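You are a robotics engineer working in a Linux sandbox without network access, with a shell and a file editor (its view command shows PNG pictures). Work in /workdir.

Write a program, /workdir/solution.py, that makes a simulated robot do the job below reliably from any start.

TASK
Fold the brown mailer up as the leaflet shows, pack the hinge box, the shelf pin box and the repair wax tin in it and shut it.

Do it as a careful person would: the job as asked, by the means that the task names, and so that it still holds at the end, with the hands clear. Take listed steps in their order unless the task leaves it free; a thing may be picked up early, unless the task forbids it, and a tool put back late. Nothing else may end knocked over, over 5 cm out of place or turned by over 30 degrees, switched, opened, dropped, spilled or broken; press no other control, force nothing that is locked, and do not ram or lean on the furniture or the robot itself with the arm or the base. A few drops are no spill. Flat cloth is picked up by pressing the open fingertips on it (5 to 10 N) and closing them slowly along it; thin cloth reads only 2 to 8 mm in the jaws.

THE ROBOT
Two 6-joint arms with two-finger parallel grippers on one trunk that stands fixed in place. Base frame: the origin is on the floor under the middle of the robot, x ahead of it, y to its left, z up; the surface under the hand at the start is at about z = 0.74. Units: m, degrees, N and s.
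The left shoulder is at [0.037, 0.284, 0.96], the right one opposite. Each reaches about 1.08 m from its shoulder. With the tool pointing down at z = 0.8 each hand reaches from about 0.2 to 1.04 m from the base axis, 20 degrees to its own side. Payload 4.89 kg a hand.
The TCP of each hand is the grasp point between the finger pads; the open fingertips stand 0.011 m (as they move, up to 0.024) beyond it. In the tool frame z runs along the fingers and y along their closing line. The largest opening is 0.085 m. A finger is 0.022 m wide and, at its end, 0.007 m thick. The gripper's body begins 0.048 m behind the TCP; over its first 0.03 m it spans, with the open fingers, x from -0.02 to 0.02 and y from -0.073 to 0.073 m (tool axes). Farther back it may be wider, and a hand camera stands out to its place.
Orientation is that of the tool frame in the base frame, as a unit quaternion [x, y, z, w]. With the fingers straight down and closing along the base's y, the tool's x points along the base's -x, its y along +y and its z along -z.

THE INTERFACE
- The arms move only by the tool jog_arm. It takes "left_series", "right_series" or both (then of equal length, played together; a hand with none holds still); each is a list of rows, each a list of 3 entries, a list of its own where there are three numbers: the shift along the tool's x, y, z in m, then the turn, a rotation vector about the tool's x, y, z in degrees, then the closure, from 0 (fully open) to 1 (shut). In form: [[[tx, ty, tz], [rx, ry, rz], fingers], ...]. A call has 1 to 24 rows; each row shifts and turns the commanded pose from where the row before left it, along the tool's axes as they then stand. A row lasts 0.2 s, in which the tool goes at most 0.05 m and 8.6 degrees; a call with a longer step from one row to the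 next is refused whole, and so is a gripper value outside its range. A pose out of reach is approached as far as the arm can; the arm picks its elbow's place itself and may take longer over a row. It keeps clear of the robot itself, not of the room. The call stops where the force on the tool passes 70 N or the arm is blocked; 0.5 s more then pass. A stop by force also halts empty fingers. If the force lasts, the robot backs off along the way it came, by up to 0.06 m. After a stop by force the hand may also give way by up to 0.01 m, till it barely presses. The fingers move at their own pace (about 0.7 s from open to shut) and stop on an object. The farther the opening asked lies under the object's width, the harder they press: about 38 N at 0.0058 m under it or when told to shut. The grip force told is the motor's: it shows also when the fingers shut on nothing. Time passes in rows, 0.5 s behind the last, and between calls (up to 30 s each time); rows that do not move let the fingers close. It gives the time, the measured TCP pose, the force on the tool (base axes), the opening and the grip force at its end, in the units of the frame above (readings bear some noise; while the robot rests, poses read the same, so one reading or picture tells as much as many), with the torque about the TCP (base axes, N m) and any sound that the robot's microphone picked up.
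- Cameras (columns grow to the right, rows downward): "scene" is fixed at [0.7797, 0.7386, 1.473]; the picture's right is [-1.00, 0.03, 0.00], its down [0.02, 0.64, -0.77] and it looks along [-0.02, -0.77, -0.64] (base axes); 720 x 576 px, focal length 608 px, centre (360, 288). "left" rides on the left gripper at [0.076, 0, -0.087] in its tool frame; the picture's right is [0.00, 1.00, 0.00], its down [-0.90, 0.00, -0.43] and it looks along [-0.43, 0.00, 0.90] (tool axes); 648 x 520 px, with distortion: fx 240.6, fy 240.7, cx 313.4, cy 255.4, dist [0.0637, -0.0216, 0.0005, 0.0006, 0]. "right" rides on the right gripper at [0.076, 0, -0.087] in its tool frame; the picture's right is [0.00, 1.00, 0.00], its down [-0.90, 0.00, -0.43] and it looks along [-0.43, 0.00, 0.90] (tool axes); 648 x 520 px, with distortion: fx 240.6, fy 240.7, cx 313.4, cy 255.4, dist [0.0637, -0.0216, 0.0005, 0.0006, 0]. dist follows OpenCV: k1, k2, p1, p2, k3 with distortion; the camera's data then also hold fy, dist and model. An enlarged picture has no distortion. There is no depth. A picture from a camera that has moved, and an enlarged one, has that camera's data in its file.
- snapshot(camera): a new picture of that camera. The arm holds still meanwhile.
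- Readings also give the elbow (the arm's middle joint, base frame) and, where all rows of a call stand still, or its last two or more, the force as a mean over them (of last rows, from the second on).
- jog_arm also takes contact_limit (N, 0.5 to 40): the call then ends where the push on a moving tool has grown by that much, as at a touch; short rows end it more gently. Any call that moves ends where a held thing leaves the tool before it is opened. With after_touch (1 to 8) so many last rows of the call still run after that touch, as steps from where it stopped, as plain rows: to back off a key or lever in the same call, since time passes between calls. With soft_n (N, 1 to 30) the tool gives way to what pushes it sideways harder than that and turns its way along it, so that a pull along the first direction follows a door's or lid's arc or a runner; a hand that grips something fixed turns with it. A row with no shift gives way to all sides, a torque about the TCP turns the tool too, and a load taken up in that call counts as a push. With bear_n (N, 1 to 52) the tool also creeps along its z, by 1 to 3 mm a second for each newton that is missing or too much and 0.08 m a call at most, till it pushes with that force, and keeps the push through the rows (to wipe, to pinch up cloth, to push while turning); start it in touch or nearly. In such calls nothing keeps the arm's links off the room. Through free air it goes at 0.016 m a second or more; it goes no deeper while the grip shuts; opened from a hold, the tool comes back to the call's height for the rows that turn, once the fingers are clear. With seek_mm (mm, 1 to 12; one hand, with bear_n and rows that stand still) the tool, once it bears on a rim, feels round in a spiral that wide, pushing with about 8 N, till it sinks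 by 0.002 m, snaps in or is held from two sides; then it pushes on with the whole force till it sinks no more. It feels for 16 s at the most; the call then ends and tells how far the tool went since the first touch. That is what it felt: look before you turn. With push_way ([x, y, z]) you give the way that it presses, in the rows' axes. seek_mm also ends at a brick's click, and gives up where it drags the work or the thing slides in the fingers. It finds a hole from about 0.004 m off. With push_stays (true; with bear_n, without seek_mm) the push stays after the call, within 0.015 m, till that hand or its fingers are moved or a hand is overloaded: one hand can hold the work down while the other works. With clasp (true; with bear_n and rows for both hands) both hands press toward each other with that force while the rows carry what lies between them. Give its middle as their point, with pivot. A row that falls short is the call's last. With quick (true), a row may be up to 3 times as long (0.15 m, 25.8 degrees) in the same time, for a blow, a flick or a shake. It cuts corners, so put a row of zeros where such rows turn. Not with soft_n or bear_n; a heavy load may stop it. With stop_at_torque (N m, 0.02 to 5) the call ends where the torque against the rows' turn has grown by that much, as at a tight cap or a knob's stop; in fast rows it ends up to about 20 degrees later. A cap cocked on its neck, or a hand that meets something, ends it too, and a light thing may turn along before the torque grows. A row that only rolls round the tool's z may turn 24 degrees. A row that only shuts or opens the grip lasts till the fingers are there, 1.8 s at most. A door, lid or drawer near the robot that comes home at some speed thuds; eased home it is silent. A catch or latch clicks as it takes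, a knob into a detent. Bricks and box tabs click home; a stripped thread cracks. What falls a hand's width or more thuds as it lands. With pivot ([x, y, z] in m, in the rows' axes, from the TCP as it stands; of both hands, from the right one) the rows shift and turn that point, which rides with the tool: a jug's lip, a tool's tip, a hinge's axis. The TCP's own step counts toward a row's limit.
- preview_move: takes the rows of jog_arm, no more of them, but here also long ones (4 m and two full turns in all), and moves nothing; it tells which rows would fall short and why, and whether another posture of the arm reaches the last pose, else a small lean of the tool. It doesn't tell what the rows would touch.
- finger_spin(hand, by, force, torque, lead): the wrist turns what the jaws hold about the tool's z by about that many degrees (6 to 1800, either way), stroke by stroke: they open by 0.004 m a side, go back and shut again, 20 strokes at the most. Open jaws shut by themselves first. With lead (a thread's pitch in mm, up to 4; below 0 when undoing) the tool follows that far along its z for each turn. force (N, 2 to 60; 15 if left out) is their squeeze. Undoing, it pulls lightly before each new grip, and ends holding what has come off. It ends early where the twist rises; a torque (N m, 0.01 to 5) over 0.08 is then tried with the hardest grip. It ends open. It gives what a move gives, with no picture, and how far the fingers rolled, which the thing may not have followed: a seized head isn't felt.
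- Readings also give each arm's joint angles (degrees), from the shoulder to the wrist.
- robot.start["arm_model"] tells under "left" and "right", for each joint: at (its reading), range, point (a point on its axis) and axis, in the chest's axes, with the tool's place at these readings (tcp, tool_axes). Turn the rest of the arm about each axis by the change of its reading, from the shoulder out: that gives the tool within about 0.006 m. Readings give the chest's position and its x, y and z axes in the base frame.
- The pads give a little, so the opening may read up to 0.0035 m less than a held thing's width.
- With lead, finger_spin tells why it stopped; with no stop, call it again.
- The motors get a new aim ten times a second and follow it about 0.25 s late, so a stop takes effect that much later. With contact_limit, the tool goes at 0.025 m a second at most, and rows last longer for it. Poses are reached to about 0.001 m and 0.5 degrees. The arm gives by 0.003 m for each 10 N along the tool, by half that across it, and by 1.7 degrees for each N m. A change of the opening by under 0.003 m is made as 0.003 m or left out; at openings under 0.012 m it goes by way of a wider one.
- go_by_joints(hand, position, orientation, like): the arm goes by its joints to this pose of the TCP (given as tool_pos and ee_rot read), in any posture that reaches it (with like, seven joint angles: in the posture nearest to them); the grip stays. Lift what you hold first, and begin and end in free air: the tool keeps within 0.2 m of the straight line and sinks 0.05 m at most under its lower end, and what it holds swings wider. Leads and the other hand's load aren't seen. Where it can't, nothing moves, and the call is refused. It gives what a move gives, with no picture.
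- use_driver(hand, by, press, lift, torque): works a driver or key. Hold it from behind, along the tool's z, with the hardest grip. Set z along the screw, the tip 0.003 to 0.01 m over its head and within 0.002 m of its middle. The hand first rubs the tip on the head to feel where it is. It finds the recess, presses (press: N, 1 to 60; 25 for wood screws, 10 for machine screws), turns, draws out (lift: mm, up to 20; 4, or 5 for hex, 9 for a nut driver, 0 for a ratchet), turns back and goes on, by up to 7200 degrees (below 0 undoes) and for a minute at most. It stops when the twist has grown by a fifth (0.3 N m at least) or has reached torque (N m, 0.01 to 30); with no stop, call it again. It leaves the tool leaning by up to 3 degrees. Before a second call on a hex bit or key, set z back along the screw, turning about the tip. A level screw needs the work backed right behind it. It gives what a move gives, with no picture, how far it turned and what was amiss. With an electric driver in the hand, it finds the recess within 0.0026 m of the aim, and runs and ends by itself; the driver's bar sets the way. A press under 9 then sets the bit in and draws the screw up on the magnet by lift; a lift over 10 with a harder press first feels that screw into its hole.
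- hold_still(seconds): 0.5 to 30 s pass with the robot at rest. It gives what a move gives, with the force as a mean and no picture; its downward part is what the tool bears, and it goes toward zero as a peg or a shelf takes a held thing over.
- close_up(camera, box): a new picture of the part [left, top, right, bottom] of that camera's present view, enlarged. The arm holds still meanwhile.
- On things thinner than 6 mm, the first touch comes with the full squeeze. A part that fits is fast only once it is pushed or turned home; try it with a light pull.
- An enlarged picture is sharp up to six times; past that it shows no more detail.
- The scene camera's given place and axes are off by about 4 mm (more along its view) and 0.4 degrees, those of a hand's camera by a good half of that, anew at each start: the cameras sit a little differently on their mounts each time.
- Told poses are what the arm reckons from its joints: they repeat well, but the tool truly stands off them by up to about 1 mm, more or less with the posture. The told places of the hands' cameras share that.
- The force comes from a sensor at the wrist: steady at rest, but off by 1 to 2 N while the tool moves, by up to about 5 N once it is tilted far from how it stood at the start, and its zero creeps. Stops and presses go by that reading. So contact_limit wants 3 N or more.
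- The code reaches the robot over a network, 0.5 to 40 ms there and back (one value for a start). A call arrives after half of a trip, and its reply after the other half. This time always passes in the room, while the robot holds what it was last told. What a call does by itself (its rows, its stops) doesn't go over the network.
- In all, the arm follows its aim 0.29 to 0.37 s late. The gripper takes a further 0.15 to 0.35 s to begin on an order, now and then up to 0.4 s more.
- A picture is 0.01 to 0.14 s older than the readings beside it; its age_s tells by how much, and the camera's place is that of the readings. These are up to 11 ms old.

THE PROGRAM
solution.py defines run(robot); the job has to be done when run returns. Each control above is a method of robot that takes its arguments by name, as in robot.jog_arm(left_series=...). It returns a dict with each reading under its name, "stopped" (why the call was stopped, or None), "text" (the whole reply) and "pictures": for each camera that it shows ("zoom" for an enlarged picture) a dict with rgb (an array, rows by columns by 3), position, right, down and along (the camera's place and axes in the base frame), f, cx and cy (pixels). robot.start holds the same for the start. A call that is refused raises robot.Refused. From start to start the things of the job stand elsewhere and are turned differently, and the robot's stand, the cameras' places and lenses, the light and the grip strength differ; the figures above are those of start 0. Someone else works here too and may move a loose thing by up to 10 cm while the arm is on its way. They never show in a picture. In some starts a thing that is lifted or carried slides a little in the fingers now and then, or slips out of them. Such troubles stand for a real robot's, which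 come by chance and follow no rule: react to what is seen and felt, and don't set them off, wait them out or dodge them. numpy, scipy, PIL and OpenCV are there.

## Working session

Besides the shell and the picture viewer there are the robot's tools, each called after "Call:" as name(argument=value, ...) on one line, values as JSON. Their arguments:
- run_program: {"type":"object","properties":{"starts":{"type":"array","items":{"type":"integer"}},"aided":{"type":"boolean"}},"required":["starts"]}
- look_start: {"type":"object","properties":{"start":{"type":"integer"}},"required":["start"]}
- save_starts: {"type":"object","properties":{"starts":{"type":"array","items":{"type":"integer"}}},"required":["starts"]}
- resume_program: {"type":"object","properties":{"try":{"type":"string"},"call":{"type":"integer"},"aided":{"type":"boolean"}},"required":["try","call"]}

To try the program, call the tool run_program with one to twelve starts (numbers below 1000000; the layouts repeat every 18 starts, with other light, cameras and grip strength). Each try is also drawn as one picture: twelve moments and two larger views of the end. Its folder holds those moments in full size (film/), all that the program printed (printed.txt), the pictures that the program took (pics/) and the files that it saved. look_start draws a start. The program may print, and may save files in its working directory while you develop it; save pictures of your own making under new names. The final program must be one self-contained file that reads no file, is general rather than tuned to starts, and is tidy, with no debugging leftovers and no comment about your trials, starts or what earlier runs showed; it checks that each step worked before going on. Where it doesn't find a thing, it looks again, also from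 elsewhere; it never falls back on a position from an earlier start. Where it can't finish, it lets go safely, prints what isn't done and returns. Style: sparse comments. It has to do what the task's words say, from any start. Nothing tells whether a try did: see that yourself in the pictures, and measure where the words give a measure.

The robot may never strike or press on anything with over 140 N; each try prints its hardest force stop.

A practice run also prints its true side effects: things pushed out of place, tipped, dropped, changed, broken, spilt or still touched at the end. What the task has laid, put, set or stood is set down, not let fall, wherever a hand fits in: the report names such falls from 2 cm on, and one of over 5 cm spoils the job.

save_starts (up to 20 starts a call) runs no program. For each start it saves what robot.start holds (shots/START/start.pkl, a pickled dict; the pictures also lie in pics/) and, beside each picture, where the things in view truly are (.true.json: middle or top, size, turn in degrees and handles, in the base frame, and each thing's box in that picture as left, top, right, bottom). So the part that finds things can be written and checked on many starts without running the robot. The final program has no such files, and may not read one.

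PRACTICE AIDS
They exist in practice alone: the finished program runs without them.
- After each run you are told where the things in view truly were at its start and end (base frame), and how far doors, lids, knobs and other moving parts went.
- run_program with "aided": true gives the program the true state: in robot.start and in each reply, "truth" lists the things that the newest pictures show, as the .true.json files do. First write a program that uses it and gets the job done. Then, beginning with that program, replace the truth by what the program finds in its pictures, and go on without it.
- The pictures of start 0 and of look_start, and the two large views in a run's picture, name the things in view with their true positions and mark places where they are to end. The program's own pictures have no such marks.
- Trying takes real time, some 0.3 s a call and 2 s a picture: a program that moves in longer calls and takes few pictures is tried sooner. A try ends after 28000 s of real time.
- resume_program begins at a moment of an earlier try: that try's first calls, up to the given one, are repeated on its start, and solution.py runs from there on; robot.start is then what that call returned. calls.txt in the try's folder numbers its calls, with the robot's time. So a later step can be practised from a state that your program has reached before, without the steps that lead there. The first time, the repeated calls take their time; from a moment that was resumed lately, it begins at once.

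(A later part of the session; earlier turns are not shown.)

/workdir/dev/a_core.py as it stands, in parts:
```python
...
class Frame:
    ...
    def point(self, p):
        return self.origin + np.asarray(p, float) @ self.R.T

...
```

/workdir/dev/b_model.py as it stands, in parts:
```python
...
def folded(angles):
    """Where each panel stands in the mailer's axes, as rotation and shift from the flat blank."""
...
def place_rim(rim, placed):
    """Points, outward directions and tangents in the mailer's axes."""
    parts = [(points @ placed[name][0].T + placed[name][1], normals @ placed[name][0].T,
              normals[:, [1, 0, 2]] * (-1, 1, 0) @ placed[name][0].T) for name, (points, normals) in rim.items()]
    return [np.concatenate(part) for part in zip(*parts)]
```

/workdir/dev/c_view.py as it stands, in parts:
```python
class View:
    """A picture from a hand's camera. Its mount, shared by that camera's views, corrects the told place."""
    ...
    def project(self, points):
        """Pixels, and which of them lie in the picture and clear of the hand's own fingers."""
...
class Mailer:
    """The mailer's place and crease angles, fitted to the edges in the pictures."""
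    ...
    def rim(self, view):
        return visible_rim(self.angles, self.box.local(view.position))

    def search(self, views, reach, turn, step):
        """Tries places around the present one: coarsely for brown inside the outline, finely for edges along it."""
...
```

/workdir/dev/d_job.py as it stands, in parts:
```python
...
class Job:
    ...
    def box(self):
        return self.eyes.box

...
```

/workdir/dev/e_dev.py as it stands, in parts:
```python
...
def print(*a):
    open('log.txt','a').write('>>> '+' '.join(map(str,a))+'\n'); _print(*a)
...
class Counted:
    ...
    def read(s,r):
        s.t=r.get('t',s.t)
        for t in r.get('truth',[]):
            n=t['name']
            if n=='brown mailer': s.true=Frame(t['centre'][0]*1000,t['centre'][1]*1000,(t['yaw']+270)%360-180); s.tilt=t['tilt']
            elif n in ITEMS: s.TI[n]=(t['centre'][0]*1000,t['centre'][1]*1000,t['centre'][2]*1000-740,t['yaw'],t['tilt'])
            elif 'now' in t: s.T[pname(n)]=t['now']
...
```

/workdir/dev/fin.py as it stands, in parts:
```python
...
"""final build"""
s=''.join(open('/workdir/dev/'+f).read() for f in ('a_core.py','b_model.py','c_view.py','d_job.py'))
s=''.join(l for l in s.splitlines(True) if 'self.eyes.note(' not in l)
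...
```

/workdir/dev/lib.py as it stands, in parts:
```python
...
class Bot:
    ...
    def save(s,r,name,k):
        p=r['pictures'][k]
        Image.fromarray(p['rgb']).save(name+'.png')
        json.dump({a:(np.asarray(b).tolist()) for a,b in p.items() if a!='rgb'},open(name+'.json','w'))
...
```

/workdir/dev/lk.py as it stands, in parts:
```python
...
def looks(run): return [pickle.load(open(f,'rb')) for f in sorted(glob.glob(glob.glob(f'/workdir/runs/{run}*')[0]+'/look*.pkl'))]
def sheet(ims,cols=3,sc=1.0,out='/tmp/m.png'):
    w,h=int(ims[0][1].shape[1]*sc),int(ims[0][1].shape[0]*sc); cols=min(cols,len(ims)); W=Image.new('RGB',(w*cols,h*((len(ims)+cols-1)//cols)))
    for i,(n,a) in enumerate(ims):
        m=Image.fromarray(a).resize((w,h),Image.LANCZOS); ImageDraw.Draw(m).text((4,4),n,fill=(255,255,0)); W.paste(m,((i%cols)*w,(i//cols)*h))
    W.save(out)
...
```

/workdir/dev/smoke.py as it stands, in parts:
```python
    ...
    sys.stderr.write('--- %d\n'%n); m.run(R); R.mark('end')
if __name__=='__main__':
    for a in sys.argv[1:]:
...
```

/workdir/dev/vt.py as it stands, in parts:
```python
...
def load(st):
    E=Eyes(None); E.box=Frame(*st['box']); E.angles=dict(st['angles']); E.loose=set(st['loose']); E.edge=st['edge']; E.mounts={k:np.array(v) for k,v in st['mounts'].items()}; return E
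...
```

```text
truly, at the start (base frame, m): brown mailer middle [0.752, 0.131, 0.741], turned -105.0 degrees; hinge box middle [0.722, -0.279, 0.749], turned -173.0 degrees; brown mailer inside top [0.756, 0.13, 0.743], turned -105.0 degrees; shelf pin box middle [0.852, -0.197, 0.748], turned -90.0 degrees; repair wax tin middle [0.719, 0.46, 0.748], turned -86.0 degrees; brown mailer left front ear middle [0.699, 0.263, 0.741], turned to -0.0 degrees (shut 90.0, open 0.0); brown mailer left inner wall middle [0.805, 0.324, 0.741], turned to 0.0 degrees (shut 90.0, open 0.0); brown mailer left wall top middle [0.796, 0.289, 0.741], turned to 0.0 degrees (shut 90.0, open 0.0); brown mailer left outer wall middle [0.786, 0.253, 0.741], turned to -0.0 degrees (shut 90.0, open 0.0); brown mailer front wall middle [0.668, 0.154, 0.741], turned to 0.0 degrees (shut 90.0, open 0.0); brown mailer left back ear middle [0.865, 0.218, 0.741], turned to 0.0 degrees (shut 90.0, open 0.0); brown mailer right inner wall middle [0.699, -0.062, 0.741], turned to 0.0 degrees (shut 90.0, open 0.0); brown mailer right wall top middle [0.709, -0.027, 0.741], turned to 0.0 degrees (shut 90.0, open 0.0); brown mailer back wall middle [0.837, 0.107, 0.741], turned to -0.0 degrees (shut 90.0, open 0.0); brown mailer left lid wing middle [0.948, 0.188, 0.741], turned to 0.0 degrees (shut 90.0, open 0.0); brown mailer right outer wall middle [0.718, 0.008, 0.741], turned to -0.0 degrees (shut 90.0, open 0.0)
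truly, at the end (base frame, m): brown mailer right wall top middle [0.693, -0.02, 0.808], turned to 93.1 degrees (shut 90.0, open 0.0); brown mailer left wall top middle [0.694, 0.161, 0.808], turned to 92.3 degrees (shut 90.0, open 0.0); brown mailer right outer wall middle [0.693, -0.023, 0.775], turned to 89.6 degrees (shut 90.0, open 0.0); brown mailer left outer wall middle [0.694, 0.164, 0.775], turned to 89.6 degrees (shut 90.0, open 0.0); brown mailer right lid wing middle [0.694, -0.012, 0.783], turned to 90.0 degrees (shut 90.0, open 0.0); brown mailer left lid wing middle [0.695, 0.152, 0.783], turned to 91.5 degrees (shut 90.0, open 0.0); brown mailer left inner wall middle [0.694, 0.157, 0.775], turned to 87.1 degrees (shut 90.0, open 0.0); brown mailer right inner wall middle [0.693, -0.016, 0.775], turned to 86.3 degrees (shut 90.0, open 0.0); brown mailer lid middle [0.694, 0.07, 0.808], turned to 90.0 degrees (shut 90.0, open 0.0); brown mailer tuck flap middle [0.642, 0.071, 0.777], turned to 89.6 degrees (shut 90.0, open 0.0); brown mailer front wall middle [0.639, 0.071, 0.775], turned to 89.3 degrees (shut 90.0, open 0.0); brown mailer back wall middle [0.747, 0.07, 0.775], turned to 91.0 degrees (shut 90.0, open 0.0)
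truly, parts that move: brown mailer left front ear turns from 90 (shut) to 0 (open) degrees: -0 at the start, -72.9 to 159.2 on the way, 89.5 at the end; brown mailer left inner wall turns from 90 (shut) to 0 (open) degrees: 0 at the start, 0 to 109.6 on the way, 87.1 at the end; brown mailer left wall top turns from 90 (shut) to 0 (open) degrees: 0 at the start, -0.1 to 98.9 on the way, 92.3 at the end; brown mailer left outer wall turns from 90 (shut) to 0 (open) degrees: -0 at the start, -0 to 90.4 on the way, 89.6 at the end; brown mailer front wall turns from 90 (shut) to 0 (open) degrees: 0 at the start, -1.5 to 159.5 on the way, 89.3 at the end; brown mailer left back ear turns from 90 (shut) to 0 (open) degrees: 0 at the start, -68.6 to 150.5 on the way, 89.5 at the end; brown mailer right inner wall turns from 90 (shut) to 0 (open) degrees: 0 at the start, 0 to 100.5 on the way, 86.3 at the end; brown mailer right wall top turns from 90 (shut) to 0 (open) degrees: 0 at the start, -0.1 to 99 on the way, 93.1 at the end
Trying to pack the three things: the shelf pin box sat badly in the fingers.
The mailer is folded, packed and shut.

start 504: the program ran to its end; ended at 610 s after 273 calls; force stops 0; side effects: none; picture: runs/048_start504/film.png
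truly, at the start (base frame, m): brown mailer middle [0.694, -0.069, 0.741], turned -90.0 degrees; hinge box middle [0.736, -0.416, 0.749], turned -179.0 degrees; brown mailer inside top [0.698, -0.069, 0.743], turned -90.0 degrees; shelf pin box middle [0.815, -0.347, 0.748], turned -83.0 degrees; repair wax tin middle [0.722, 0.277, 0.748], turned -57.0 degrees; brown mailer left front ear middle [0.608, 0.045, 0.741], turned to -0.0 degrees (shut 90.0, open 0.0); brown mailer right inner wall middle [0.694, -0.269, 0.741], turned to 0.0 degrees (shut 90.0, open 0.0); brown mailer left inner wall middle [0.695, 0.131, 0.741], turned to 0.0 degrees (shut 90.0, open 0.0); brown mailer right wall top middle [0.694, -0.233, 0.741], turned to 0.0 degrees (shut 90.0, open 0.0); brown mailer left wall top middle [0.695, 0.095, 0.741], turned to 0.0 degrees (shut 90.0, open 0.0); brown mailer right front ear middle [0.608, -0.183, 0.741], turned to -0.0 degrees (shut 90.0, open 0.0); brown mailer left outer wall middle [0.695, 0.058, 0.741], turned to -0.0 degrees (shut 90.0, open 0.0); brown mailer right outer wall middle [0.694, -0.196, 0.741], turned to -0.0 degrees (shut 90.0, open 0.0); brown mailer front wall middle [0.607, -0.069, 0.741], turned to -0.0 degrees (shut 90.0, open 0.0); brown mailer right back ear middle [0.78, -0.183, 0.741], turned to 0.0 degrees (shut 90.0, open 0.0); brown mailer left back ear middle [0.781, 0.045, 0.741], turned to 0.0 degrees (shut 90.0, open 0.0)
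truly, at the end (base frame, m): brown mailer left wall top middle [0.691, 0.059, 0.808], turned to 92.5 degrees (shut 90.0, open 0.0); brown mailer right wall top middle [0.692, -0.122, 0.808], turned to 93.2 degrees (shut 90.0, open 0.0); brown mailer left outer wall middle [0.691, 0.062, 0.775], turned to 89.6 degrees (shut 90.0, open 0.0); brown mailer right outer wall middle [0.692, -0.125, 0.775], turned to 89.6 degrees (shut 90.0, open 0.0); brown mailer left lid wing middle [0.692, 0.05, 0.781], turned to 90.9 degrees (shut 90.0, open 0.0); brown mailer left inner wall middle [0.691, 0.055, 0.775], turned to 86.8 degrees (shut 90.0, open 0.0); brown mailer right lid wing middle [0.693, -0.113, 0.781], turned to 90.9 degrees (shut 90.0, open 0.0); brown mailer right inner wall middle [0.692, -0.118, 0.775], turned to 86.2 degrees (shut 90.0, open 0.0); brown mailer lid middle [0.691, -0.032, 0.806], turned to 91.4 degrees (shut 90.0, open 0.0); brown mailer front wall middle [0.637, -0.032, 0.775], turned to 89.3 degrees (shut 90.0, open 0.0); brown mailer tuck flap middle [0.64, -0.032, 0.774], turned to 88.2 degrees (shut 90.0, open 0.0); brown mailer back wall middle [0.745, -0.031, 0.775], turned to 91.1 degrees (shut 90.0, open 0.0)
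truly, parts that move: brown mailer left front ear turns from 90 (shut) to 0 (open) degrees: -0 at the start, -72.1 to 161.7 on the way, 89.5 at the end; brown mailer right inner wall turns from 90 (shut) to 0 (open) degrees: 0 at the start, 0 to 109.3 on the way, 86.2 at the end; brown mailer left inner wall turns from 90 (shut) to 0 (open) degrees: 0 at the start, 0 to 100.5 on the way, 86.8 at the end; brown mailer right wall top turns from 90 (shut) to 0 (open) degrees: 0 at the start, -0.1 to 98.8 on the way, 93.2 at the end; brown mailer left wall top turns from 90 (shut) to 0 (open) degrees: 0 at the start, -0.1 to 98.5 on the way, 92.5 at the end; brown mailer right front ear turns from 90 (shut) to 0 (open) degrees: -0 at the start, -72.1 to 156.2 on the way, 89.5 at the end; brown mailer left outer wall turns from 90 (shut) to 0 (open) degrees: -0 at the start, -0 to 90.4 on the way, 89.6 at the end; brown mailer right outer wall turns from 90 (shut) to 0 (open) degrees: -0 at the start, -0 to 90.4 on the way, 89.6 at the end
Trying to pack the three things: the shelf pin box slipped out.
Trying to pack the three things: the shelf pin box slipped out.
The mailer is folded, packed and shut.

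start 505: the program ran to its end; ended at 624 s after 273 calls; force stops 0; side effects: none; picture: runs/048_start505/film.png
truly, at the start (base frame, m): brown mailer middle [0.765, 0.059, 0.741], turned -98.0 degrees; hinge box middle [0.708, -0.312, 0.749], turned -159.0 degrees; brown mailer inside top [0.769, 0.058, 0.743], turned -98.0 degrees; shelf pin box middle [0.829, -0.246, 0.748], turned -110.0 degrees; repair wax tin middle [0.724, 0.41, 0.748], turned -106.0 degrees; brown mailer left front ear middle [0.696, 0.183, 0.741], turned to -0.0 degrees (shut 90.0, open 0.0); brown mailer right inner wall middle [0.737, -0.14, 0.741], turned to 0.0 degrees (shut 90.0, open 0.0); brown mailer right wall top middle [0.742, -0.104, 0.741], turned to 0.0 degrees (shut 90.0, open 0.0); brown mailer front wall middle [0.679, 0.071, 0.741], turned to 0.0 degrees (shut 90.0, open 0.0); brown mailer right outer wall middle [0.747, -0.067, 0.741], turned to -0.0 degrees (shut 90.0, open 0.0); brown mailer left wall top middle [0.788, 0.221, 0.741], turned to 0.0 degrees (shut 90.0, open 0.0); brown mailer left outer wall middle [0.783, 0.184, 0.741], turned to -0.0 degrees (shut 90.0, open 0.0); brown mailer left inner wall middle [0.793, 0.257, 0.741], turned to 0.0 degrees (shut 90.0, open 0.0); brown mailer right front ear middle [0.664, -0.042, 0.741], turned to -0.0 degrees (shut 90.0, open 0.0); brown mailer right back ear middle [0.834, -0.066, 0.741], turned to 0.0 degrees (shut 90.0, open 0.0); brown mailer left back ear middle [0.866, 0.159, 0.741], turned to 0.0 degrees (shut 90.0, open 0.0)
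truly, at the end (base frame, m): brown mailer left wall top middle [0.69, 0.145, 0.808], turned to 93.3 degrees (shut 90.0, open 0.0); brown mailer right wall top middle [0.692, -0.035, 0.808], turned to 92.3 degrees (shut 90.0, open 0.0); brown mailer left outer wall middle [0.69, 0.149, 0.775], turned to 89.6 degrees (shut 90.0, open 0.0); brown mailer right outer wall middle [0.693, -0.038, 0.775], turned to 89.6 degrees (shut 90.0, open 0.0); brown mailer left lid wing middle [0.692, 0.137, 0.782], turned to 90.5 degrees (shut 90.0, open 0.0); brown mailer left inner wall middle [0.69, 0.141, 0.775], turned to 86.1 degrees (shut 90.0, open 0.0); brown mailer right lid wing middle [0.694, -0.026, 0.781], turned to 90.9 degrees (shut 90.0, open 0.0); brown mailer right inner wall middle [0.692, -0.031, 0.775], turned to 87.1 degrees (shut 90.0, open 0.0); brown mailer lid middle [0.692, 0.055, 0.806], turned to 91.3 degrees (shut 90.0, open 0.0); brown mailer front wall middle [0.637, 0.054, 0.775], turned to 89.2 degrees (shut 90.0, open 0.0); brown mailer tuck flap middle [0.64, 0.054, 0.774], turned to 88.3 degrees (shut 90.0, open 0.0); brown mailer back wall middle [0.745, 0.056, 0.775], turned to 91.1 degrees (shut 90.0, open 0.0)
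truly, parts that move: brown mailer left front ear turns from 90 (shut) to 0 (open) degrees: -0 at the start, -72.9 to 159.9 on the way, 89.5 at the end; brown mailer right inner wall turns from 90 (shut) to 0 (open) degrees: 0 at the start, 0 to 108.3 on the way, 87.1 at the end; brown mailer right wall top turns from 90 (shut) to 0 (open) degrees: 0 at the start, -0.1 to 99.3 on the way, 92.3 at the end; brown mailer front wall turns from 90 (shut) to 0 (open) degrees: 0 at the start, -1.4 to 159.5 on the way, 89.2 at the end; brown mailer right outer wall turns from 90 (shut) to 0 (open) degrees: -0 at the start, -0 to 90.4 on the way, 89.6 at the end; brown mailer left wall top turns from 90 (shut) to 0 (open) degrees: 0 at the start, -0.1 to 98.9 on the way, 93.3 at the end; brown mailer left outer wall turns from 90 (shut) to 0 (open) degrees: -0 at the start, -0 to 90.4 on the way, 89.6 at the end; brown mailer left inner wall turns from 90 (shut) to 0 (open) degrees: 0 at the start, 0 to 99.1 on the way, 86.1 at the end
Trying to pack the three things: the hinge box slipped out.
Trying to pack the three things: the fingers met something.
The mailer is folded, packed and shut.

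start 506: the program ran to its end; ended at 31 s after 21 calls; force stops 0; side effects: none; picture: runs/048_start506/film.png
truly, at the start (base frame, m): brown mailer middle [0.748, -0.052, 0.741], turned -65.0 degrees; hinge box middle [0.771, -0.334, 0.749], turned -112.0 degrees; brown mailer inside top [0.751, -0.05, 0.743], turned -65.0 degrees; shelf pin box middle [0.884, -0.322, 0.748], turned -120.0 degrees; repair wax tin middle [0.782, 0.356, 0.748], turned -122.0 degrees; brown mailer left inner wall middle [0.663, 0.13, 0.741], turned to 0.0 degrees (shut 90.0, open 0.0); brown mailer left wall top middle [0.679, 0.097, 0.741], turned to -0.0 degrees (shut 90.0, open 0.0); brown mailer left outer wall middle [0.694, 0.064, 0.741], turned to -0.0 degrees (shut 90.0, open 0.0); brown mailer left front ear middle [0.622, 0.015, 0.741], turned to -0.0 degrees (shut 90.0, open 0.0); brown mailer right front ear middle [0.718, -0.191, 0.741], turned to -0.0 degrees (shut 90.0, open 0.0); brown mailer left back ear middle [0.778, 0.088, 0.741], turned to 0.0 degrees (shut 90.0, open 0.0); brown mailer right inner wall middle [0.832, -0.233, 0.741], turned to 0.0 degrees (shut 90.0, open 0.0); brown mailer left lid wing middle [0.86, 0.118, 0.741], turned to 0.0 degrees (shut 90.0, open 0.0); brown mailer right wall top middle [0.817, -0.2, 0.741], turned to 0.0 degrees (shut 90.0, open 0.0); brown mailer right outer wall middle [0.801, -0.167, 0.741], turned to -0.0 degrees (shut 90.0, open 0.0); brown mailer front wall middle [0.669, -0.088, 0.741], turned to 0.0 degrees (shut 90.0, open 0.0)
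truly, at the end (base frame, m): brown mailer middle [0.748, -0.052, 0.741], turned -65.0 degrees; hinge box middle [0.771, -0.334, 0.749], turned -112.0 degrees; brown mailer inside top [0.751, -0.05, 0.743], turned -65.0 degrees; shelf pin box middle [0.884, -0.322, 0.748], turned -120.0 degrees; repair wax tin middle [0.782, 0.356, 0.748], turned -122.0 degrees; brown mailer left inner wall middle [0.663, 0.13, 0.741], turned to 0.0 degrees (shut 90.0, open 0.0); brown mailer right front ear middle [0.718, -0.191, 0.741], turned to -0.0 degrees (shut 90.0, open 0.0); brown mailer left wall top middle [0.679, 0.097, 0.741], turned to -0.0 degrees (shut 90.0, open 0.0); brown mailer left outer wall middle [0.694, 0.064, 0.741], turned to -0.0 degrees (shut 90.0, open 0.0); brown mailer left back ear middle [0.778, 0.088, 0.741], turned to 0.0 degrees (shut 90.0, open 0.0); brown mailer right wall top middle [0.817, -0.2, 0.741], turned to 0.0 degrees (shut 90.0, open 0.0); brown mailer right inner wall middle [0.832, -0.233, 0.741], turned to 0.0 degrees (shut 90.0, open 0.0); brown mailer right outer wall middle [0.801, -0.167, 0.741], turned to -0.0 degrees (shut 90.0, open 0.0); brown mailer left lid wing middle [0.86, 0.118, 0.741], turned to 0.0 degrees (shut 90.0, open 0.0); brown mailer left front ear middle [0.622, 0.015, 0.741], turned to -0.0 degrees (shut 90.0, open 0.0); brown mailer front wall middle [0.669, -0.088, 0.741], turned to 0.0 degrees (shut 90.0, open 0.0)
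truly, parts that move: brown mailer left inner wall turns from 90 (shut) to 0 (open) degrees: 0 at the start, 0 to 0 on the way, 0 at the end; brown mailer left wall top turns from 90 (shut) to 0 (open) degrees: -0 at the start, -0 to -0 on the way, -0 at the end; brown mailer left outer wall turns from 90 (shut) to 0 (open) degrees: -0 at the start, -0 to -0 on the way, -0 at the end; brown mailer left front ear turns from 90 (shut) to 0 (open) degrees: -0 at the start, -0 to -0 on the way, -0 at the end; brown mailer right front ear turns from 90 (shut) to 0 (open) degrees: -0 at the start, -0 to -0 on the way, -0 at the end; brown mailer left back ear turns from 90 (shut) to 0 (open) degrees: 0 at the start, 0 to 0 on the way, 0 at the end; brown mailer right inner wall turns from 90 (shut) to 0 (open) degrees: 0 at the start, 0 to 0 on the way, 0 at the end; brown mailer left lid wing turns from 90 (shut) to 0 (open) degrees: 0 at the start, 0 to 0 on the way, 0 at the end
Not done: a pose was out of reach.

start 507: the program ran to its end; ended at 565 s after 243 calls; force stops 0; side effects: none; picture: runs/048_start507/film.png
truly, at the start (base frame, m): brown mailer middle [0.765, 0.082, 0.741], turned -56.0 degrees; hinge box middle [0.722, -0.293, 0.749], turned 91.0 degrees; brown mailer inside top [0.768, 0.085, 0.743], turned -56.0 degrees; shelf pin box middle [0.833, -0.335, 0.748], turned -65.0 degrees; repair wax tin middle [0.726, 0.361, 0.748], turned -69.0 degrees; brown mailer left inner wall middle [0.653, 0.248, 0.741], turned to 0.0 degrees (shut 90.0, open 0.0); brown mailer left wall top middle [0.673, 0.218, 0.741], turned to 0.0 degrees (shut 90.0, open 0.0); brown mailer left outer wall middle [0.694, 0.188, 0.741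], turned to -0.0 degrees (shut 90.0, open 0.0); brown mailer left front ear middle [0.63, 0.129, 0.741], turned to -0.0 degrees (shut 90.0, open 0.0); brown mailer right front ear middle [0.757, -0.06, 0.741], turned to -0.0 degrees (shut 90.0, open 0.0); brown mailer left back ear middle [0.773, 0.225, 0.741], turned to 0.0 degrees (shut 90.0, open 0.0); brown mailer right inner wall middle [0.877, -0.083, 0.741], turned to 0.0 degrees (shut 90.0, open 0.0); brown mailer right wall top middle [0.857, -0.053, 0.741], turned to 0.0 degrees (shut 90.0, open 0.0); brown mailer right outer wall middle [0.836, -0.023, 0.741], turned to -0.0 degrees (shut 90.0, open 0.0); brown mailer front wall middle [0.693, 0.034, 0.741], turned to 0.0 degrees (shut 90.0, open 0.0); brown mailer left lid wing middle [0.849, 0.268, 0.741], turned to 0.0 degrees (shut 90.0, open 0.0)
truly, at the end (base frame, m): brown mailer left wall top middle [0.697, 0.144, 0.808], turned to 92.8 degrees (shut 90.0, open 0.0); brown mailer right wall top middle [0.698, -0.037, 0.808], turned to 93.2 degrees (shut 90.0, open 0.0); brown mailer left outer wall middle [0.697, 0.147, 0.775], turned to 89.6 degrees (shut 90.0, open 0.0); brown mailer right outer wall middle [0.698, -0.04, 0.775], turned to 89.6 degrees (shut 90.0, open 0.0); brown mailer left lid wing middle [0.698, 0.136, 0.782], turned to 89.6 degrees (shut 90.0, open 0.0); brown mailer right lid wing middle [0.699, -0.028, 0.782], turned to 89.9 degrees (shut 90.0, open 0.0); brown mailer left inner wall middle [0.697, 0.14, 0.775], turned to 86.6 degrees (shut 90.0, open 0.0); brown mailer right inner wall middle [0.698, -0.033, 0.775], turned to 86.2 degrees (shut 90.0, open 0.0); brown mailer lid middle [0.698, 0.054, 0.807], turned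 to 90.6 degrees (shut 90.0, open 0.0); brown mailer tuck flap middle [0.646, 0.054, 0.775], turned to 89.0 degrees (shut 90.0, open 0.0); brown mailer front wall middle [0.643, 0.054, 0.775], turned to 89.3 degrees (shut 90.0, open 0.0); brown mailer back wall middle [0.751, 0.054, 0.775], turned to 91.1 degrees (shut 90.0, open 0.0)
truly, parts that move: brown mailer left inner wall turns from 90 (shut) to 0 (open) degrees: 0 at the start, 0 to 108.8 on the way, 86.6 at the end; brown mailer left wall top turns from 90 (shut) to 0 (open) degrees: 0 at the start, -0.1 to 98.8 on the way, 92.8 at the end; brown mailer left outer wall turns from 90 (shut) to 0 (open) degrees: -0 at the start, -0 to 90.4 on the way, 89.6 at the end; brown mailer left front ear turns from 90 (shut) to 0 (open) degrees: -0 at the start, -72 to 157.5 on the way, 89.5 at the end; brown mailer right front ear turns from 90 (shut) to 0 (open) degrees: -0 at the start, -72 to 154.5 on the way, 89.5 at the end; brown mailer left back ear turns from 90 (shut) to 0 (open) degrees: 0 at the start, -68.9 to 150.3 on the way, 89.5 at the end; brown mailer right inner wall turns from 90 (shut) to 0 (open) degrees: 0 at the start, 0 to 108.4 on the way, 86.2 at the end; brown mailer right wall top turns from 90 (shut) to 0 (open) degrees: 0 at the start, -0.1 to 98.9 on the way, 93.2 at the end
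The mailer is folded, packed and shut.

start 508: the program ran to its end; ended at 555 s after 241 calls; force stops 0; side effects: none; picture: runs/048_start508/film.png
truly, at the start (base frame, m): brown mailer middle [0.761, 0.145, 0.741], turned -124.0 degrees; hinge box middle [0.75, -0.184, 0.749], turned 131.0 degrees; brown mailer inside top [0.765, 0.143, 0.743], turned -124.0 degrees; shelf pin box middle [0.864, -0.168, 0.748], turned -58.0 degrees; repair wax tin middle [0.785, 0.487, 0.748], turned -115.0 degrees; brown mailer right inner wall middle [0.65, -0.021, 0.741], turned to 0.0 degrees (shut 90.0, open 0.0); brown mailer right wall top middle [0.67, 0.009, 0.741], turned to 0.0 degrees (shut 90.0, open 0.0); brown mailer right outer wall middle [0.691, 0.039, 0.741], turned to -0.0 degrees (shut 90.0, open 0.0); brown mailer right back ear middle [0.769, 0.002, 0.741], turned to 0.0 degrees (shut 90.0, open 0.0); brown mailer left front ear middle [0.753, 0.287, 0.741], turned to -0.0 degrees (shut 90.0, open 0.0); brown mailer front wall middle [0.689, 0.194, 0.741], turned to 0.0 degrees (shut 90.0, open 0.0); brown mailer right front ear middle [0.626, 0.098, 0.741], turned to -0.0 degrees (shut 90.0, open 0.0); brown mailer right lid wing middle [0.846, -0.04, 0.741], turned to 0.0 degrees (shut 90.0, open 0.0); brown mailer left outer wall middle [0.832, 0.25, 0.741], turned to -0.0 degrees (shut 90.0, open 0.0); brown mailer left wall top middle [0.853, 0.281, 0.741], turned to 0.0 degrees (shut 90.0, open 0.0); brown mailer left inner wall middle [0.873, 0.311, 0.741], turned to 0.0 degrees (shut 90.0, open 0.0)
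truly, at the end (base frame, m): brown mailer right wall top middle [0.712, 0.007, 0.808], turned to 93.2 degrees (shut 90.0, open 0.0); brown mailer left wall top middle [0.712, 0.187, 0.808], turned to 93.5 degrees (shut 90.0, open 0.0); brown mailer right outer wall middle [0.712, 0.004, 0.775], turned to 89.6 degrees (shut 90.0, open 0.0); brown mailer left outer wall middle [0.712, 0.191, 0.775], turned to 89.6 degrees (shut 90.0, open 0.0); brown mailer left lid wing middle [0.713, 0.179, 0.782], turned to 90.0 degrees (shut 90.0, open 0.0); brown mailer right lid wing middle [0.713, 0.016, 0.782], turned to 90.9 degrees (shut 90.0, open 0.0); brown mailer right inner wall middle [0.712, 0.011, 0.775], turned to 86.2 degrees (shut 90.0, open 0.0); brown mailer left inner wall middle [0.712, 0.184, 0.775], turned to 85.9 degrees (shut 90.0, open 0.0); brown mailer lid middle [0.712, 0.097, 0.806], turned to 91.1 degrees (shut 90.0, open 0.0); brown mailer front wall middle [0.657, 0.097, 0.775], turned to 89.2 degrees (shut 90.0, open 0.0); brown mailer tuck flap middle [0.66, 0.097, 0.774], turned to 88.5 degrees (shut 90.0, open 0.0); brown mailer back wall middle [0.765, 0.097, 0.775], turned to 91.1 degrees (shut 90.0, open 0.0)
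truly, parts that move: brown mailer right inner wall turns from 90 (shut) to 0 (open) degrees: 0 at the start, 0 to 109.6 on the way, 86.2 at the end; brown mailer right wall top turns from 90 (shut) to 0 (open) degrees: 0 at the start, -0.1 to 99 on the way, 93.2 at the end; brown mailer right outer wall turns from 90 (shut) to 0 (open) degrees: -0 at the start, -0 to 90.4 on the way, 89.6 at the end; brown mailer right back ear turns from 90 (shut) to 0 (open) degrees: 0 at the start, -70.6 to 152.6 on the way, 89.5 at the end; brown mailer left front ear turns from 90 (shut) to 0 (open) degrees: -0 at the start, -74.7 to 164.7 on the way, 89.5 at the end; brown mailer front wall turns from 90 (shut) to 0 (open) degrees: 0 at the start, -1.5 to 160.1 on the way, 89.2 at the end; brown mailer right front ear turns from 90 (shut) to 0 (open) degrees: -0 at the start, -74.7 to 157.7 on the way, 89.5 at the end; brown mailer right lid wing turns from 90 (shut) to 0 (open) degrees: 0 at the start, 0 to 159 on the way, 90.9 at the end
The mailer is folded, packed and shut.

start 509: the program ran to its end; ended at 603 s after 255 calls; force stops 0; side effects: none; picture: runs/048_start509/film.png
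truly, at the start (base frame, m): brown mailer middle [0.756, 0.064, 0.741], turned -53.0 degrees; hinge box middle [0.722, -0.223, 0.749], turned -93.0 degrees; brown mailer inside top [0.759, 0.067, 0.743], turned -53.0 degrees; shelf pin box middle [0.81, -0.19, 0.748], turned -71.0 degrees; repair wax tin middle [0.772, 0.451, 0.748], turned -87.0 degrees; brown mailer left inner wall middle [0.635, 0.224, 0.741], turned to 0.0 degrees (shut 90.0, open 0.0); brown mailer left wall top middle [0.657, 0.195, 0.741], turned to 0.0 degrees (shut 90.0, open 0.0); brown mailer left outer wall middle [0.679, 0.165, 0.741], turned to -0.0 degrees (shut 90.0, open 0.0); brown mailer left back ear middle [0.756, 0.207, 0.741], turned to 0.0 degrees (shut 90.0, open 0.0); brown mailer left front ear middle [0.619, 0.103, 0.741], turned to -0.0 degrees (shut 90.0, open 0.0); brown mailer right front ear middle [0.756, -0.078, 0.741], turned to -0.0 degrees (shut 90.0, open 0.0); brown mailer left lid wing middle [0.829, 0.254, 0.741], turned to 0.0 degrees (shut 90.0, open 0.0); brown mailer front wall middle [0.687, 0.012, 0.741], turned to 0.0 degrees (shut 90.0, open 0.0); brown mailer back wall middle [0.826, 0.118, 0.741], turned to -0.0 degrees (shut 90.0, open 0.0); brown mailer right outer wall middle [0.833, -0.037, 0.741], turned to -0.0 degrees (shut 90.0, open 0.0); brown mailer right wall top middle [0.855, -0.066, 0.741], turned to 0.0 degrees (shut 90.0, open 0.0)
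truly, at the end (base frame, m): brown mailer right wall top middle [0.696, -0.021, 0.808], turned to 92.9 degrees (shut 90.0, open 0.0); brown mailer left wall top middle [0.696, 0.159, 0.808], turned to 92.7 degrees (shut 90.0, open 0.0); brown mailer right outer wall middle [0.696, -0.024, 0.775], turned to 89.6 degrees (shut 90.0, open 0.0); brown mailer left outer wall middle [0.696, 0.163, 0.775], turned to 89.6 degrees (shut 90.0, open 0.0); brown mailer right lid wing middle [0.697, -0.012, 0.782], turned to 91.9 degrees (shut 90.0, open 0.0); brown mailer left lid wing middle [0.697, 0.151, 0.782], turned to 89.7 degrees (shut 90.0, open 0.0); brown mailer right inner wall middle [0.696, -0.017, 0.775], turned to 86.5 degrees (shut 90.0, open 0.0); brown mailer left inner wall middle [0.696, 0.156, 0.775], turned to 86.7 degrees (shut 90.0, open 0.0); brown mailer lid middle [0.696, 0.069, 0.807], turned to 90.8 degrees (shut 90.0, open 0.0); brown mailer tuck flap middle [0.645, 0.069, 0.775], turned to 88.9 degrees (shut 90.0, open 0.0); brown mailer front wall middle [0.642, 0.069, 0.775], turned to 89.3 degrees (shut 90.0, open 0.0); brown mailer back wall middle [0.749, 0.069, 0.775], turned to 91.1 degrees (shut 90.0, open 0.0)
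truly, parts that move: brown mailer left inner wall turns from 90 (shut) to 0 (open) degrees: 0 at the start, 0 to 100.1 on the way, 86.7 at the end; brown mailer left wall top turns from 90 (shut) to 0 (open) degrees: 0 at the start, -0.1 to 98.9 on the way, 92.7 at the end; brown mailer left outer wall turns from 90 (shut) to 0 (open) degrees: -0 at the start, -0 to 90.4 on the way, 89.6 at the end; brown mailer left back ear turns from 90 (shut) to 0 (open) degrees: 0 at the start, -69.1 to 150.9 on the way, 89.5 at the end; brown mailer left front ear turns from 90 (shut) to 0 (open) degrees: -0 at the start, -72.5 to 158.7 on the way, 89.5 at the end; brown mailer right front ear turns from 90 (shut) to 0 (open) degrees: -0 at the start, -72.5 to 155.3 on the way, 89.5 at the end; brown mailer left lid wing turns from 90 (shut) to 0 (open) degrees: 0 at the start, -0.1 to 155.2 on the way, 89.7 at the end; brown mailer front wall turns from 90 (shut) to 0 (open) degrees: 0 at the start, -1.4 to 159.4 on the way, 89.3 at the end
Trying to pack the three things: the fingers met something.
The mailer is folded, packed and shut.

start 510: the program ran to its end; ended at 612 s after 273 calls; force stops 0; side effects: none; picture: runs/048_start510/film.png
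truly, at the start (base frame, m): brown mailer middle [0.752, 0.025, 0.741], turned -103.0 degrees; hinge box middle [0.727, -0.299, 0.749], turned -26.0 degrees; brown mailer inside top [0.756, 0.024, 0.743], turned -103.0 degrees; shelf pin box middle [0.854, -0.289, 0.748], turned -93.0 degrees; repair wax tin middle [0.772, 0.395, 0.748], turned -70.0 degrees; brown mailer left front ear middle [0.695, 0.156, 0.741], turned to -0.0 degrees (shut 90.0, open 0.0); brown mailer left wall top middle [0.79, 0.185, 0.741], turned to 0.0 degrees (shut 90.0, open 0.0); brown mailer left inner wall middle [0.799, 0.22, 0.741], turned to 0.0 degrees (shut 90.0, open 0.0); brown mailer left outer wall middle [0.782, 0.149, 0.741], turned to -0.0 degrees (shut 90.0, open 0.0); brown mailer front wall middle [0.667, 0.045, 0.741], turned to 0.0 degrees (shut 90.0, open 0.0); brown mailer left back ear middle [0.862, 0.116, 0.741], turned to 0.0 degrees (shut 90.0, open 0.0); brown mailer right inner wall middle [0.706, -0.17, 0.741], turned to 0.0 degrees (shut 90.0, open 0.0); brown mailer right wall top middle [0.714, -0.134, 0.741], turned to 0.0 degrees (shut 90.0, open 0.0); brown mailer back wall middle [0.838, 0.005, 0.741], turned to -0.0 degrees (shut 90.0, open 0.0); brown mailer right front ear middle [0.642, -0.066, 0.741], turned to -0.0 degrees (shut 90.0, open 0.0); brown mailer right outer wall middle [0.723, -0.098, 0.741], turned to -0.0 degrees (shut 90.0, open 0.0)
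truly, at the end (base frame, m): brown mailer left wall top middle [0.693, 0.113, 0.808], turned to 92.8 degrees (shut 90.0, open 0.0); brown mailer right wall top middle [0.694, -0.067, 0.808], turned to 91.9 degrees (shut 90.0, open 0.0); brown mailer left outer wall middle [0.693, 0.117, 0.775], turned to 89.6 degrees (shut 90.0, open 0.0); brown mailer right outer wall middle [0.694, -0.07, 0.775], turned to 89.6 degrees (shut 90.0, open 0.0); brown mailer left lid wing middle [0.695, 0.106, 0.781], turned to 89.1 degrees (shut 90.0, open 0.0); brown mailer left inner wall middle [0.693, 0.11, 0.775], turned to 86.6 degrees (shut 90.0, open 0.0); brown mailer right lid wing middle [0.696, -0.059, 0.781], turned to 89.1 degrees (shut 90.0, open 0.0); brown mailer right inner wall middle [0.694, -0.063, 0.775], turned to 87.4 degrees (shut 90.0, open 0.0); brown mailer lid middle [0.694, 0.023, 0.806], turned to 91.4 degrees (shut 90.0, open 0.0); brown mailer front wall middle [0.639, 0.023, 0.775], turned to 89.2 degrees (shut 90.0, open 0.0); brown mailer tuck flap middle [0.642, 0.023, 0.774], turned to 88.3 degrees (shut 90.0, open 0.0); brown mailer back wall middle [0.747, 0.023, 0.775], turned to 91.1 degrees (shut 90.0, open 0.0)
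truly, parts that move: brown mailer left front ear turns from 90 (shut) to 0 (open) degrees: -0 at the start, -73.4 to 162.1 on the way, 89.5 at the end; brown mailer left wall top turns from 90 (shut) to 0 (open) degrees: 0 at the start, -0.1 to 99.1 on the way, 92.8 at the end; brown mailer left inner wall turns from 90 (shut) to 0 (open) degrees: 0 at the start, 0 to 108.8 on the way, 86.6 at the end; brown mailer left outer wall turns from 90 (shut) to 0 (open) degrees: -0 at the start, -0 to 90.4 on the way, 89.6 at the end; brown mailer front wall turns from 90 (shut) to 0 (open) degrees: 0 at the start, -1.5 to 159.6 on the way, 89.2 at the end; brown mailer left back ear turns from 90 (shut) to 0 (open) degrees: 0 at the start, -69.7 to 148.8 on the way, 89.5 at the end; brown mailer right inner wall turns from 90 (shut) to 0 (open) degrees: 0 at the start, 0 to 109.5 on the way, 87.4 at the end; brown mailer right wall top turns from 90 (shut) to 0 (open) degrees: 0 at the start, -0.1 to 99.1 on the way, 91.9 at the end
Trying to pack the three things: the hinge box slipped out.
Trying to pack the three things: the shelf pin box slipped out.
The mailer is folded, packed and shut.

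start 511: the program ran to its end; ended at 558 s after 236 calls; force stops 0; side effects: none; picture: runs/048_start511/film.png
truly, at the start (base frame, m): brown mailer middle [0.767, 0.144, 0.741], turned -121.0 degrees; hinge box middle [0.675, -0.21, 0.749], turned 158.0 degrees; brown mailer inside top [0.771, 0.142, 0.743], turned -121.0 degrees; shelf pin box middle [0.803, -0.228, 0.748], turned -110.0 degrees; repair wax tin middle [0.781, 0.414, 0.748], turned -76.0 degrees; brown mailer left front ear middle [0.753, 0.286, 0.741], turned to -0.0 degrees (shut 90.0, open 0.0); brown mailer front wall middle [0.693, 0.189, 0.741], turned to 0.0 degrees (shut 90.0, open 0.0); brown mailer right front ear middle [0.635, 0.091, 0.741], turned to -0.0 degrees (shut 90.0, open 0.0); brown mailer right inner wall middle [0.664, -0.027, 0.741], turned to 0.0 degrees (shut 90.0, open 0.0); brown mailer left outer wall middle [0.833, 0.252, 0.741], turned to -0.0 degrees (shut 90.0, open 0.0); brown mailer left wall top middle [0.852, 0.284, 0.741], turned to 0.0 degrees (shut 90.0, open 0.0); brown mailer left inner wall middle [0.871, 0.315, 0.741], turned to 0.0 degrees (shut 90.0, open 0.0); brown mailer right wall top middle [0.683, 0.004, 0.741], turned to 0.0 degrees (shut 90.0, open 0.0); brown mailer right back ear middle [0.782, 0.002, 0.741], turned to 0.0 degrees (shut 90.0, open 0.0); brown mailer right lid wing middle [0.86, -0.037, 0.741], turned to 0.0 degrees (shut 90.0, open 0.0); brown mailer right outer wall middle [0.702, 0.035, 0.741], turned to -0.0 degrees (shut 90.0, open 0.0)
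truly, at the end (base frame, m): brown mailer right wall top middle [0.695, 0.001, 0.808], turned to 92.1 degrees (shut 90.0, open 0.0); brown mailer left wall top middle [0.696, 0.181, 0.808], turned to 92.3 degrees (shut 90.0, open 0.0); brown mailer right outer wall middle [0.695, -0.003, 0.775], turned to 89.6 degrees (shut 90.0, open 0.0); brown mailer left outer wall middle [0.696, 0.185, 0.775], turned to 89.6 degrees (shut 90.0, open 0.0); brown mailer right lid wing middle [0.697, 0.009, 0.782], turned to 90.4 degrees (shut 90.0, open 0.0); brown mailer right inner wall middle [0.695, 0.005, 0.775], turned to 87.3 degrees (shut 90.0, open 0.0); brown mailer left lid wing middle [0.697, 0.172, 0.782], turned to 91.4 degrees (shut 90.0, open 0.0); brown mailer left inner wall middle [0.696, 0.177, 0.775], turned to 87.1 degrees (shut 90.0, open 0.0); brown mailer lid middle [0.696, 0.091, 0.806], turned to 91.4 degrees (shut 90.0, open 0.0); brown mailer front wall middle [0.641, 0.091, 0.775], turned to 89.3 degrees (shut 90.0, open 0.0); brown mailer tuck flap middle [0.644, 0.091, 0.774], turned to 88.3 degrees (shut 90.0, open 0.0); brown mailer back wall middle [0.749, 0.091, 0.775], turned to 91.1 degrees (shut 90.0, open 0.0)
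truly, parts that move: brown mailer left front ear turns from 90 (shut) to 0 (open) degrees: -0 at the start, -74.8 to 157.2 on the way, 89.5 at the end; brown mailer front wall turns from 90 (shut) to 0 (open) degrees: 0 at the start, -1.5 to 160.1 on the way, 89.3 at the end; brown mailer right front ear turns from 90 (shut) to 0 (open) degrees: -0 at the start, -74.8 to 155.3 on the way, 89.5 at the end; brown mailer right inner wall turns from 90 (shut) to 0 (open) degrees: 0 at the start, 0 to 100 on the way, 87.3 at the end; brown mailer left outer wall turns from 90 (shut) to 0 (open) degrees: -0 at the start, -0 to 90.4 on the way, 89.6 at the end; brown mailer left wall top turns from 90 (shut) to 0 (open) degrees: 0 at the start, -0.1 to 99.1 on the way, 92.3 at the end; brown mailer left inner wall turns from 90 (shut) to 0 (open) degrees: 0 at the start, 0 to 100.4 on the way, 87.1 at the end; brown mailer right wall top turns from 90 (shut) to 0 (open) degrees: 0 at the start, -0.1 to 99.1 on the way, 92.1 at the end
The mailer is folded, packed and shut.
```

```bash
cd /workdir/runs/048_start506; ls . pics | head -50; cut -c1-230 calls.txt
```

```text
.:
calls.txt
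film
film.png
pics
printed.txt
solution.py

pics:
000_left.json
000_left.png
000_right.json
000_right.png
000_scene.json
000_scene.png
002_left.json
002_left.png
003_right.json
003_right.png
006_left.json
006_left.png
007_right.json
007_right.png
009_left.json
009_left.png
010_right.json
010_right.png
013_left.json
013_left.png
014_right.json
014_right.png
016_left.json
016_left.png
017_right.json
017_right.png
020_left.json
020_left.png
021_right.json
021_right.png
1 3.5 s jog_arm
2 3.5 s snapshot
3 3.5 s snapshot
4 8.0 s jog_arm
5 8.0 s snapshot
6 8.1 s snapshot
7 11.6 s jog_arm
8 11.6 s snapshot
9 11.6 s snapshot
10 16.1 s jog_arm
11 16.1 s snapshot
12 16.1 s snapshot
13 19.6 s jog_arm
14 19.6 s snapshot
15 19.6 s snapshot
16 24.0 s jog_arm
17 24.0 s snapshot
18 24.1 s snapshot
19 27.0 s jog_arm
20 29.0 s jog_arm
21 31.1 s jog_arm
```

View /workdir/runs/048_start506/film.png

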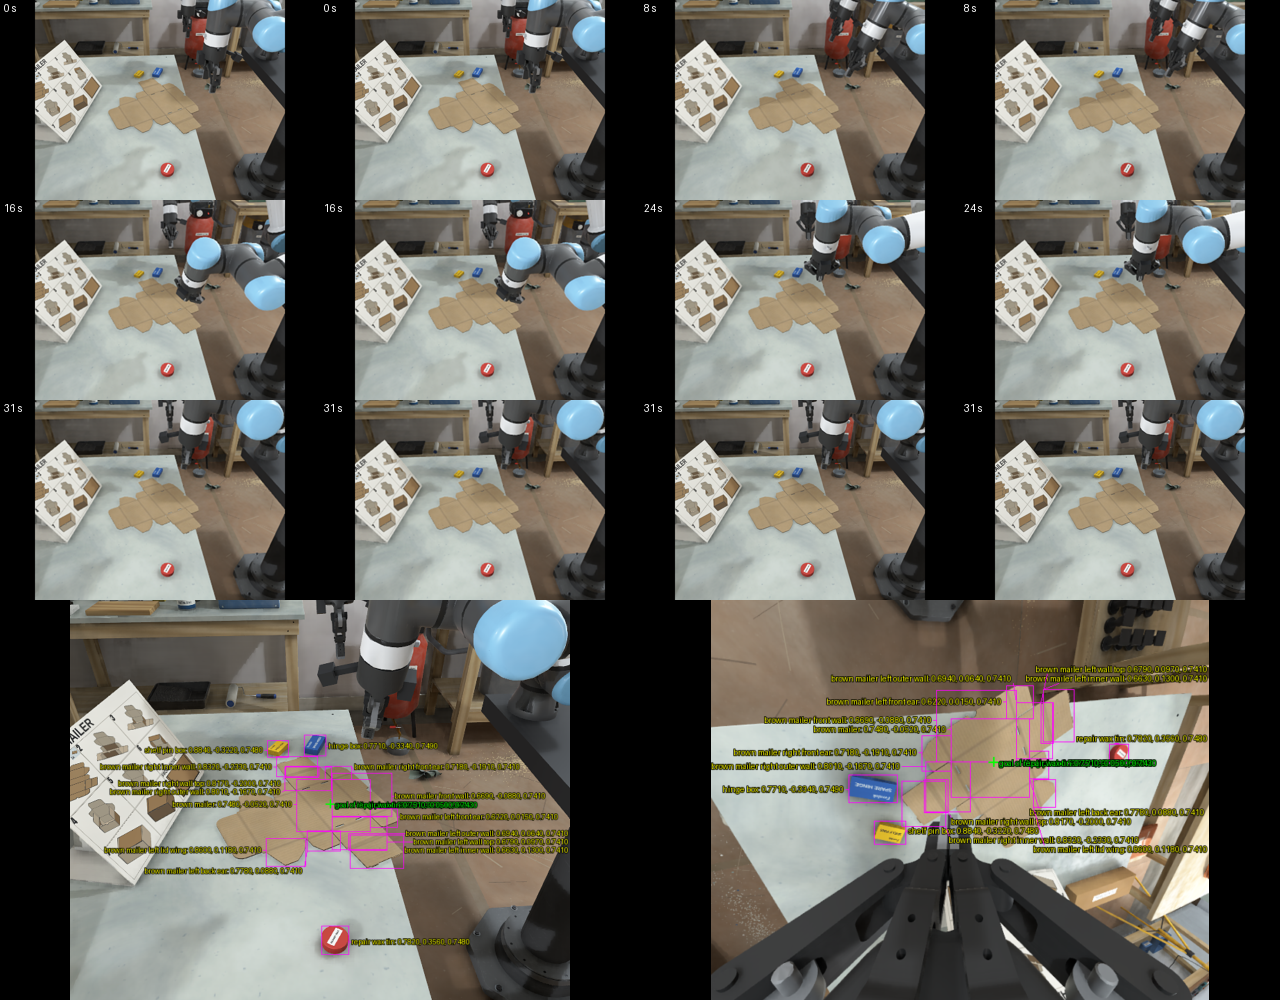

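```bash
cd /workdir/dev; cat /workdir/runs/048_start506/pics/002_left.json | head -c 700; echo; cat > sv.py <<'E'
import sys,glob,json,types,numpy as np,cv2
from PIL import Image
def mod():
    m=types.ModuleType('sol'); exec(compile(''.join(open('/workdir/dev/'+f).read() for f in ('a_core.py','b_model.py','c_view.py')),'sol','exec'),m.__dict__); return m
def pics(d,n=None):
    out=[]
    for f in sorted(glob.glob(d+'/pics/*.png')):
        if '/000_' in f or 'scene' in f or 'zoom' in f: continue
        p=json.load(open(f[:-4]+'.json')); p['rgb']=np.array(Image.open(f).convert('RGB')); out.append((f.split('_')[-1][:-4],p))
        if n and len(out)>=n: break
    return out
if __name__=='__main__':
    m=mod(); P=pics(sys.argv[1],2); M=m.Mailer(); V=[m.View(p,np.zeros(6)) for c,p in P]
    for l in ((192,180,24),(24,10,6),(12,4,3)):
        M.search(V,*l); print(l,M.box.x,M.box.y,M.box.yaw)
    ims=[]
    for v in V:
        im=v.picture['rgb'].copy(); px,free=v.project(M.box.point(m.place_rim(M.rim(v),m.folded(M.angles))[0]))
        for p,f in zip(px,free): cv2.circle(im,tuple(int(x) for x in p),1,(0,255,0) if f else (255,0,0),-1)
        ims.append(np.vstack([im,np.repeat((v.brown*255).astype(np.uint8)[...,None],3,2)]))
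    Image.fromarray(np.hstack(ims)).save('/tmp/m.png')
E
python3 sv.py /workdir/runs/048_start506
```

```text
{"position": [0.7213, 0.1876, 1.121], "right": [-1.0, -0.0005, 0.0039], "down": [-0.0001, 0.9957, 0.0926], "along": [-0.0039, 0.0926, -0.9957], "f": 240.6, "cx": 313.4, "cy": 255.4, "fy": 240.7, "dist": [0.0637, -0.0216, 0.0005, 0.0006, 0], "model": "radial", "age_s": 0.042}
(192, 180, 24) 760.0 -66.0 28.0
(24, 10, 6) 742.0 -48.0 24.0
(12, 4, 3) 745.0 -51.0 25.0
```

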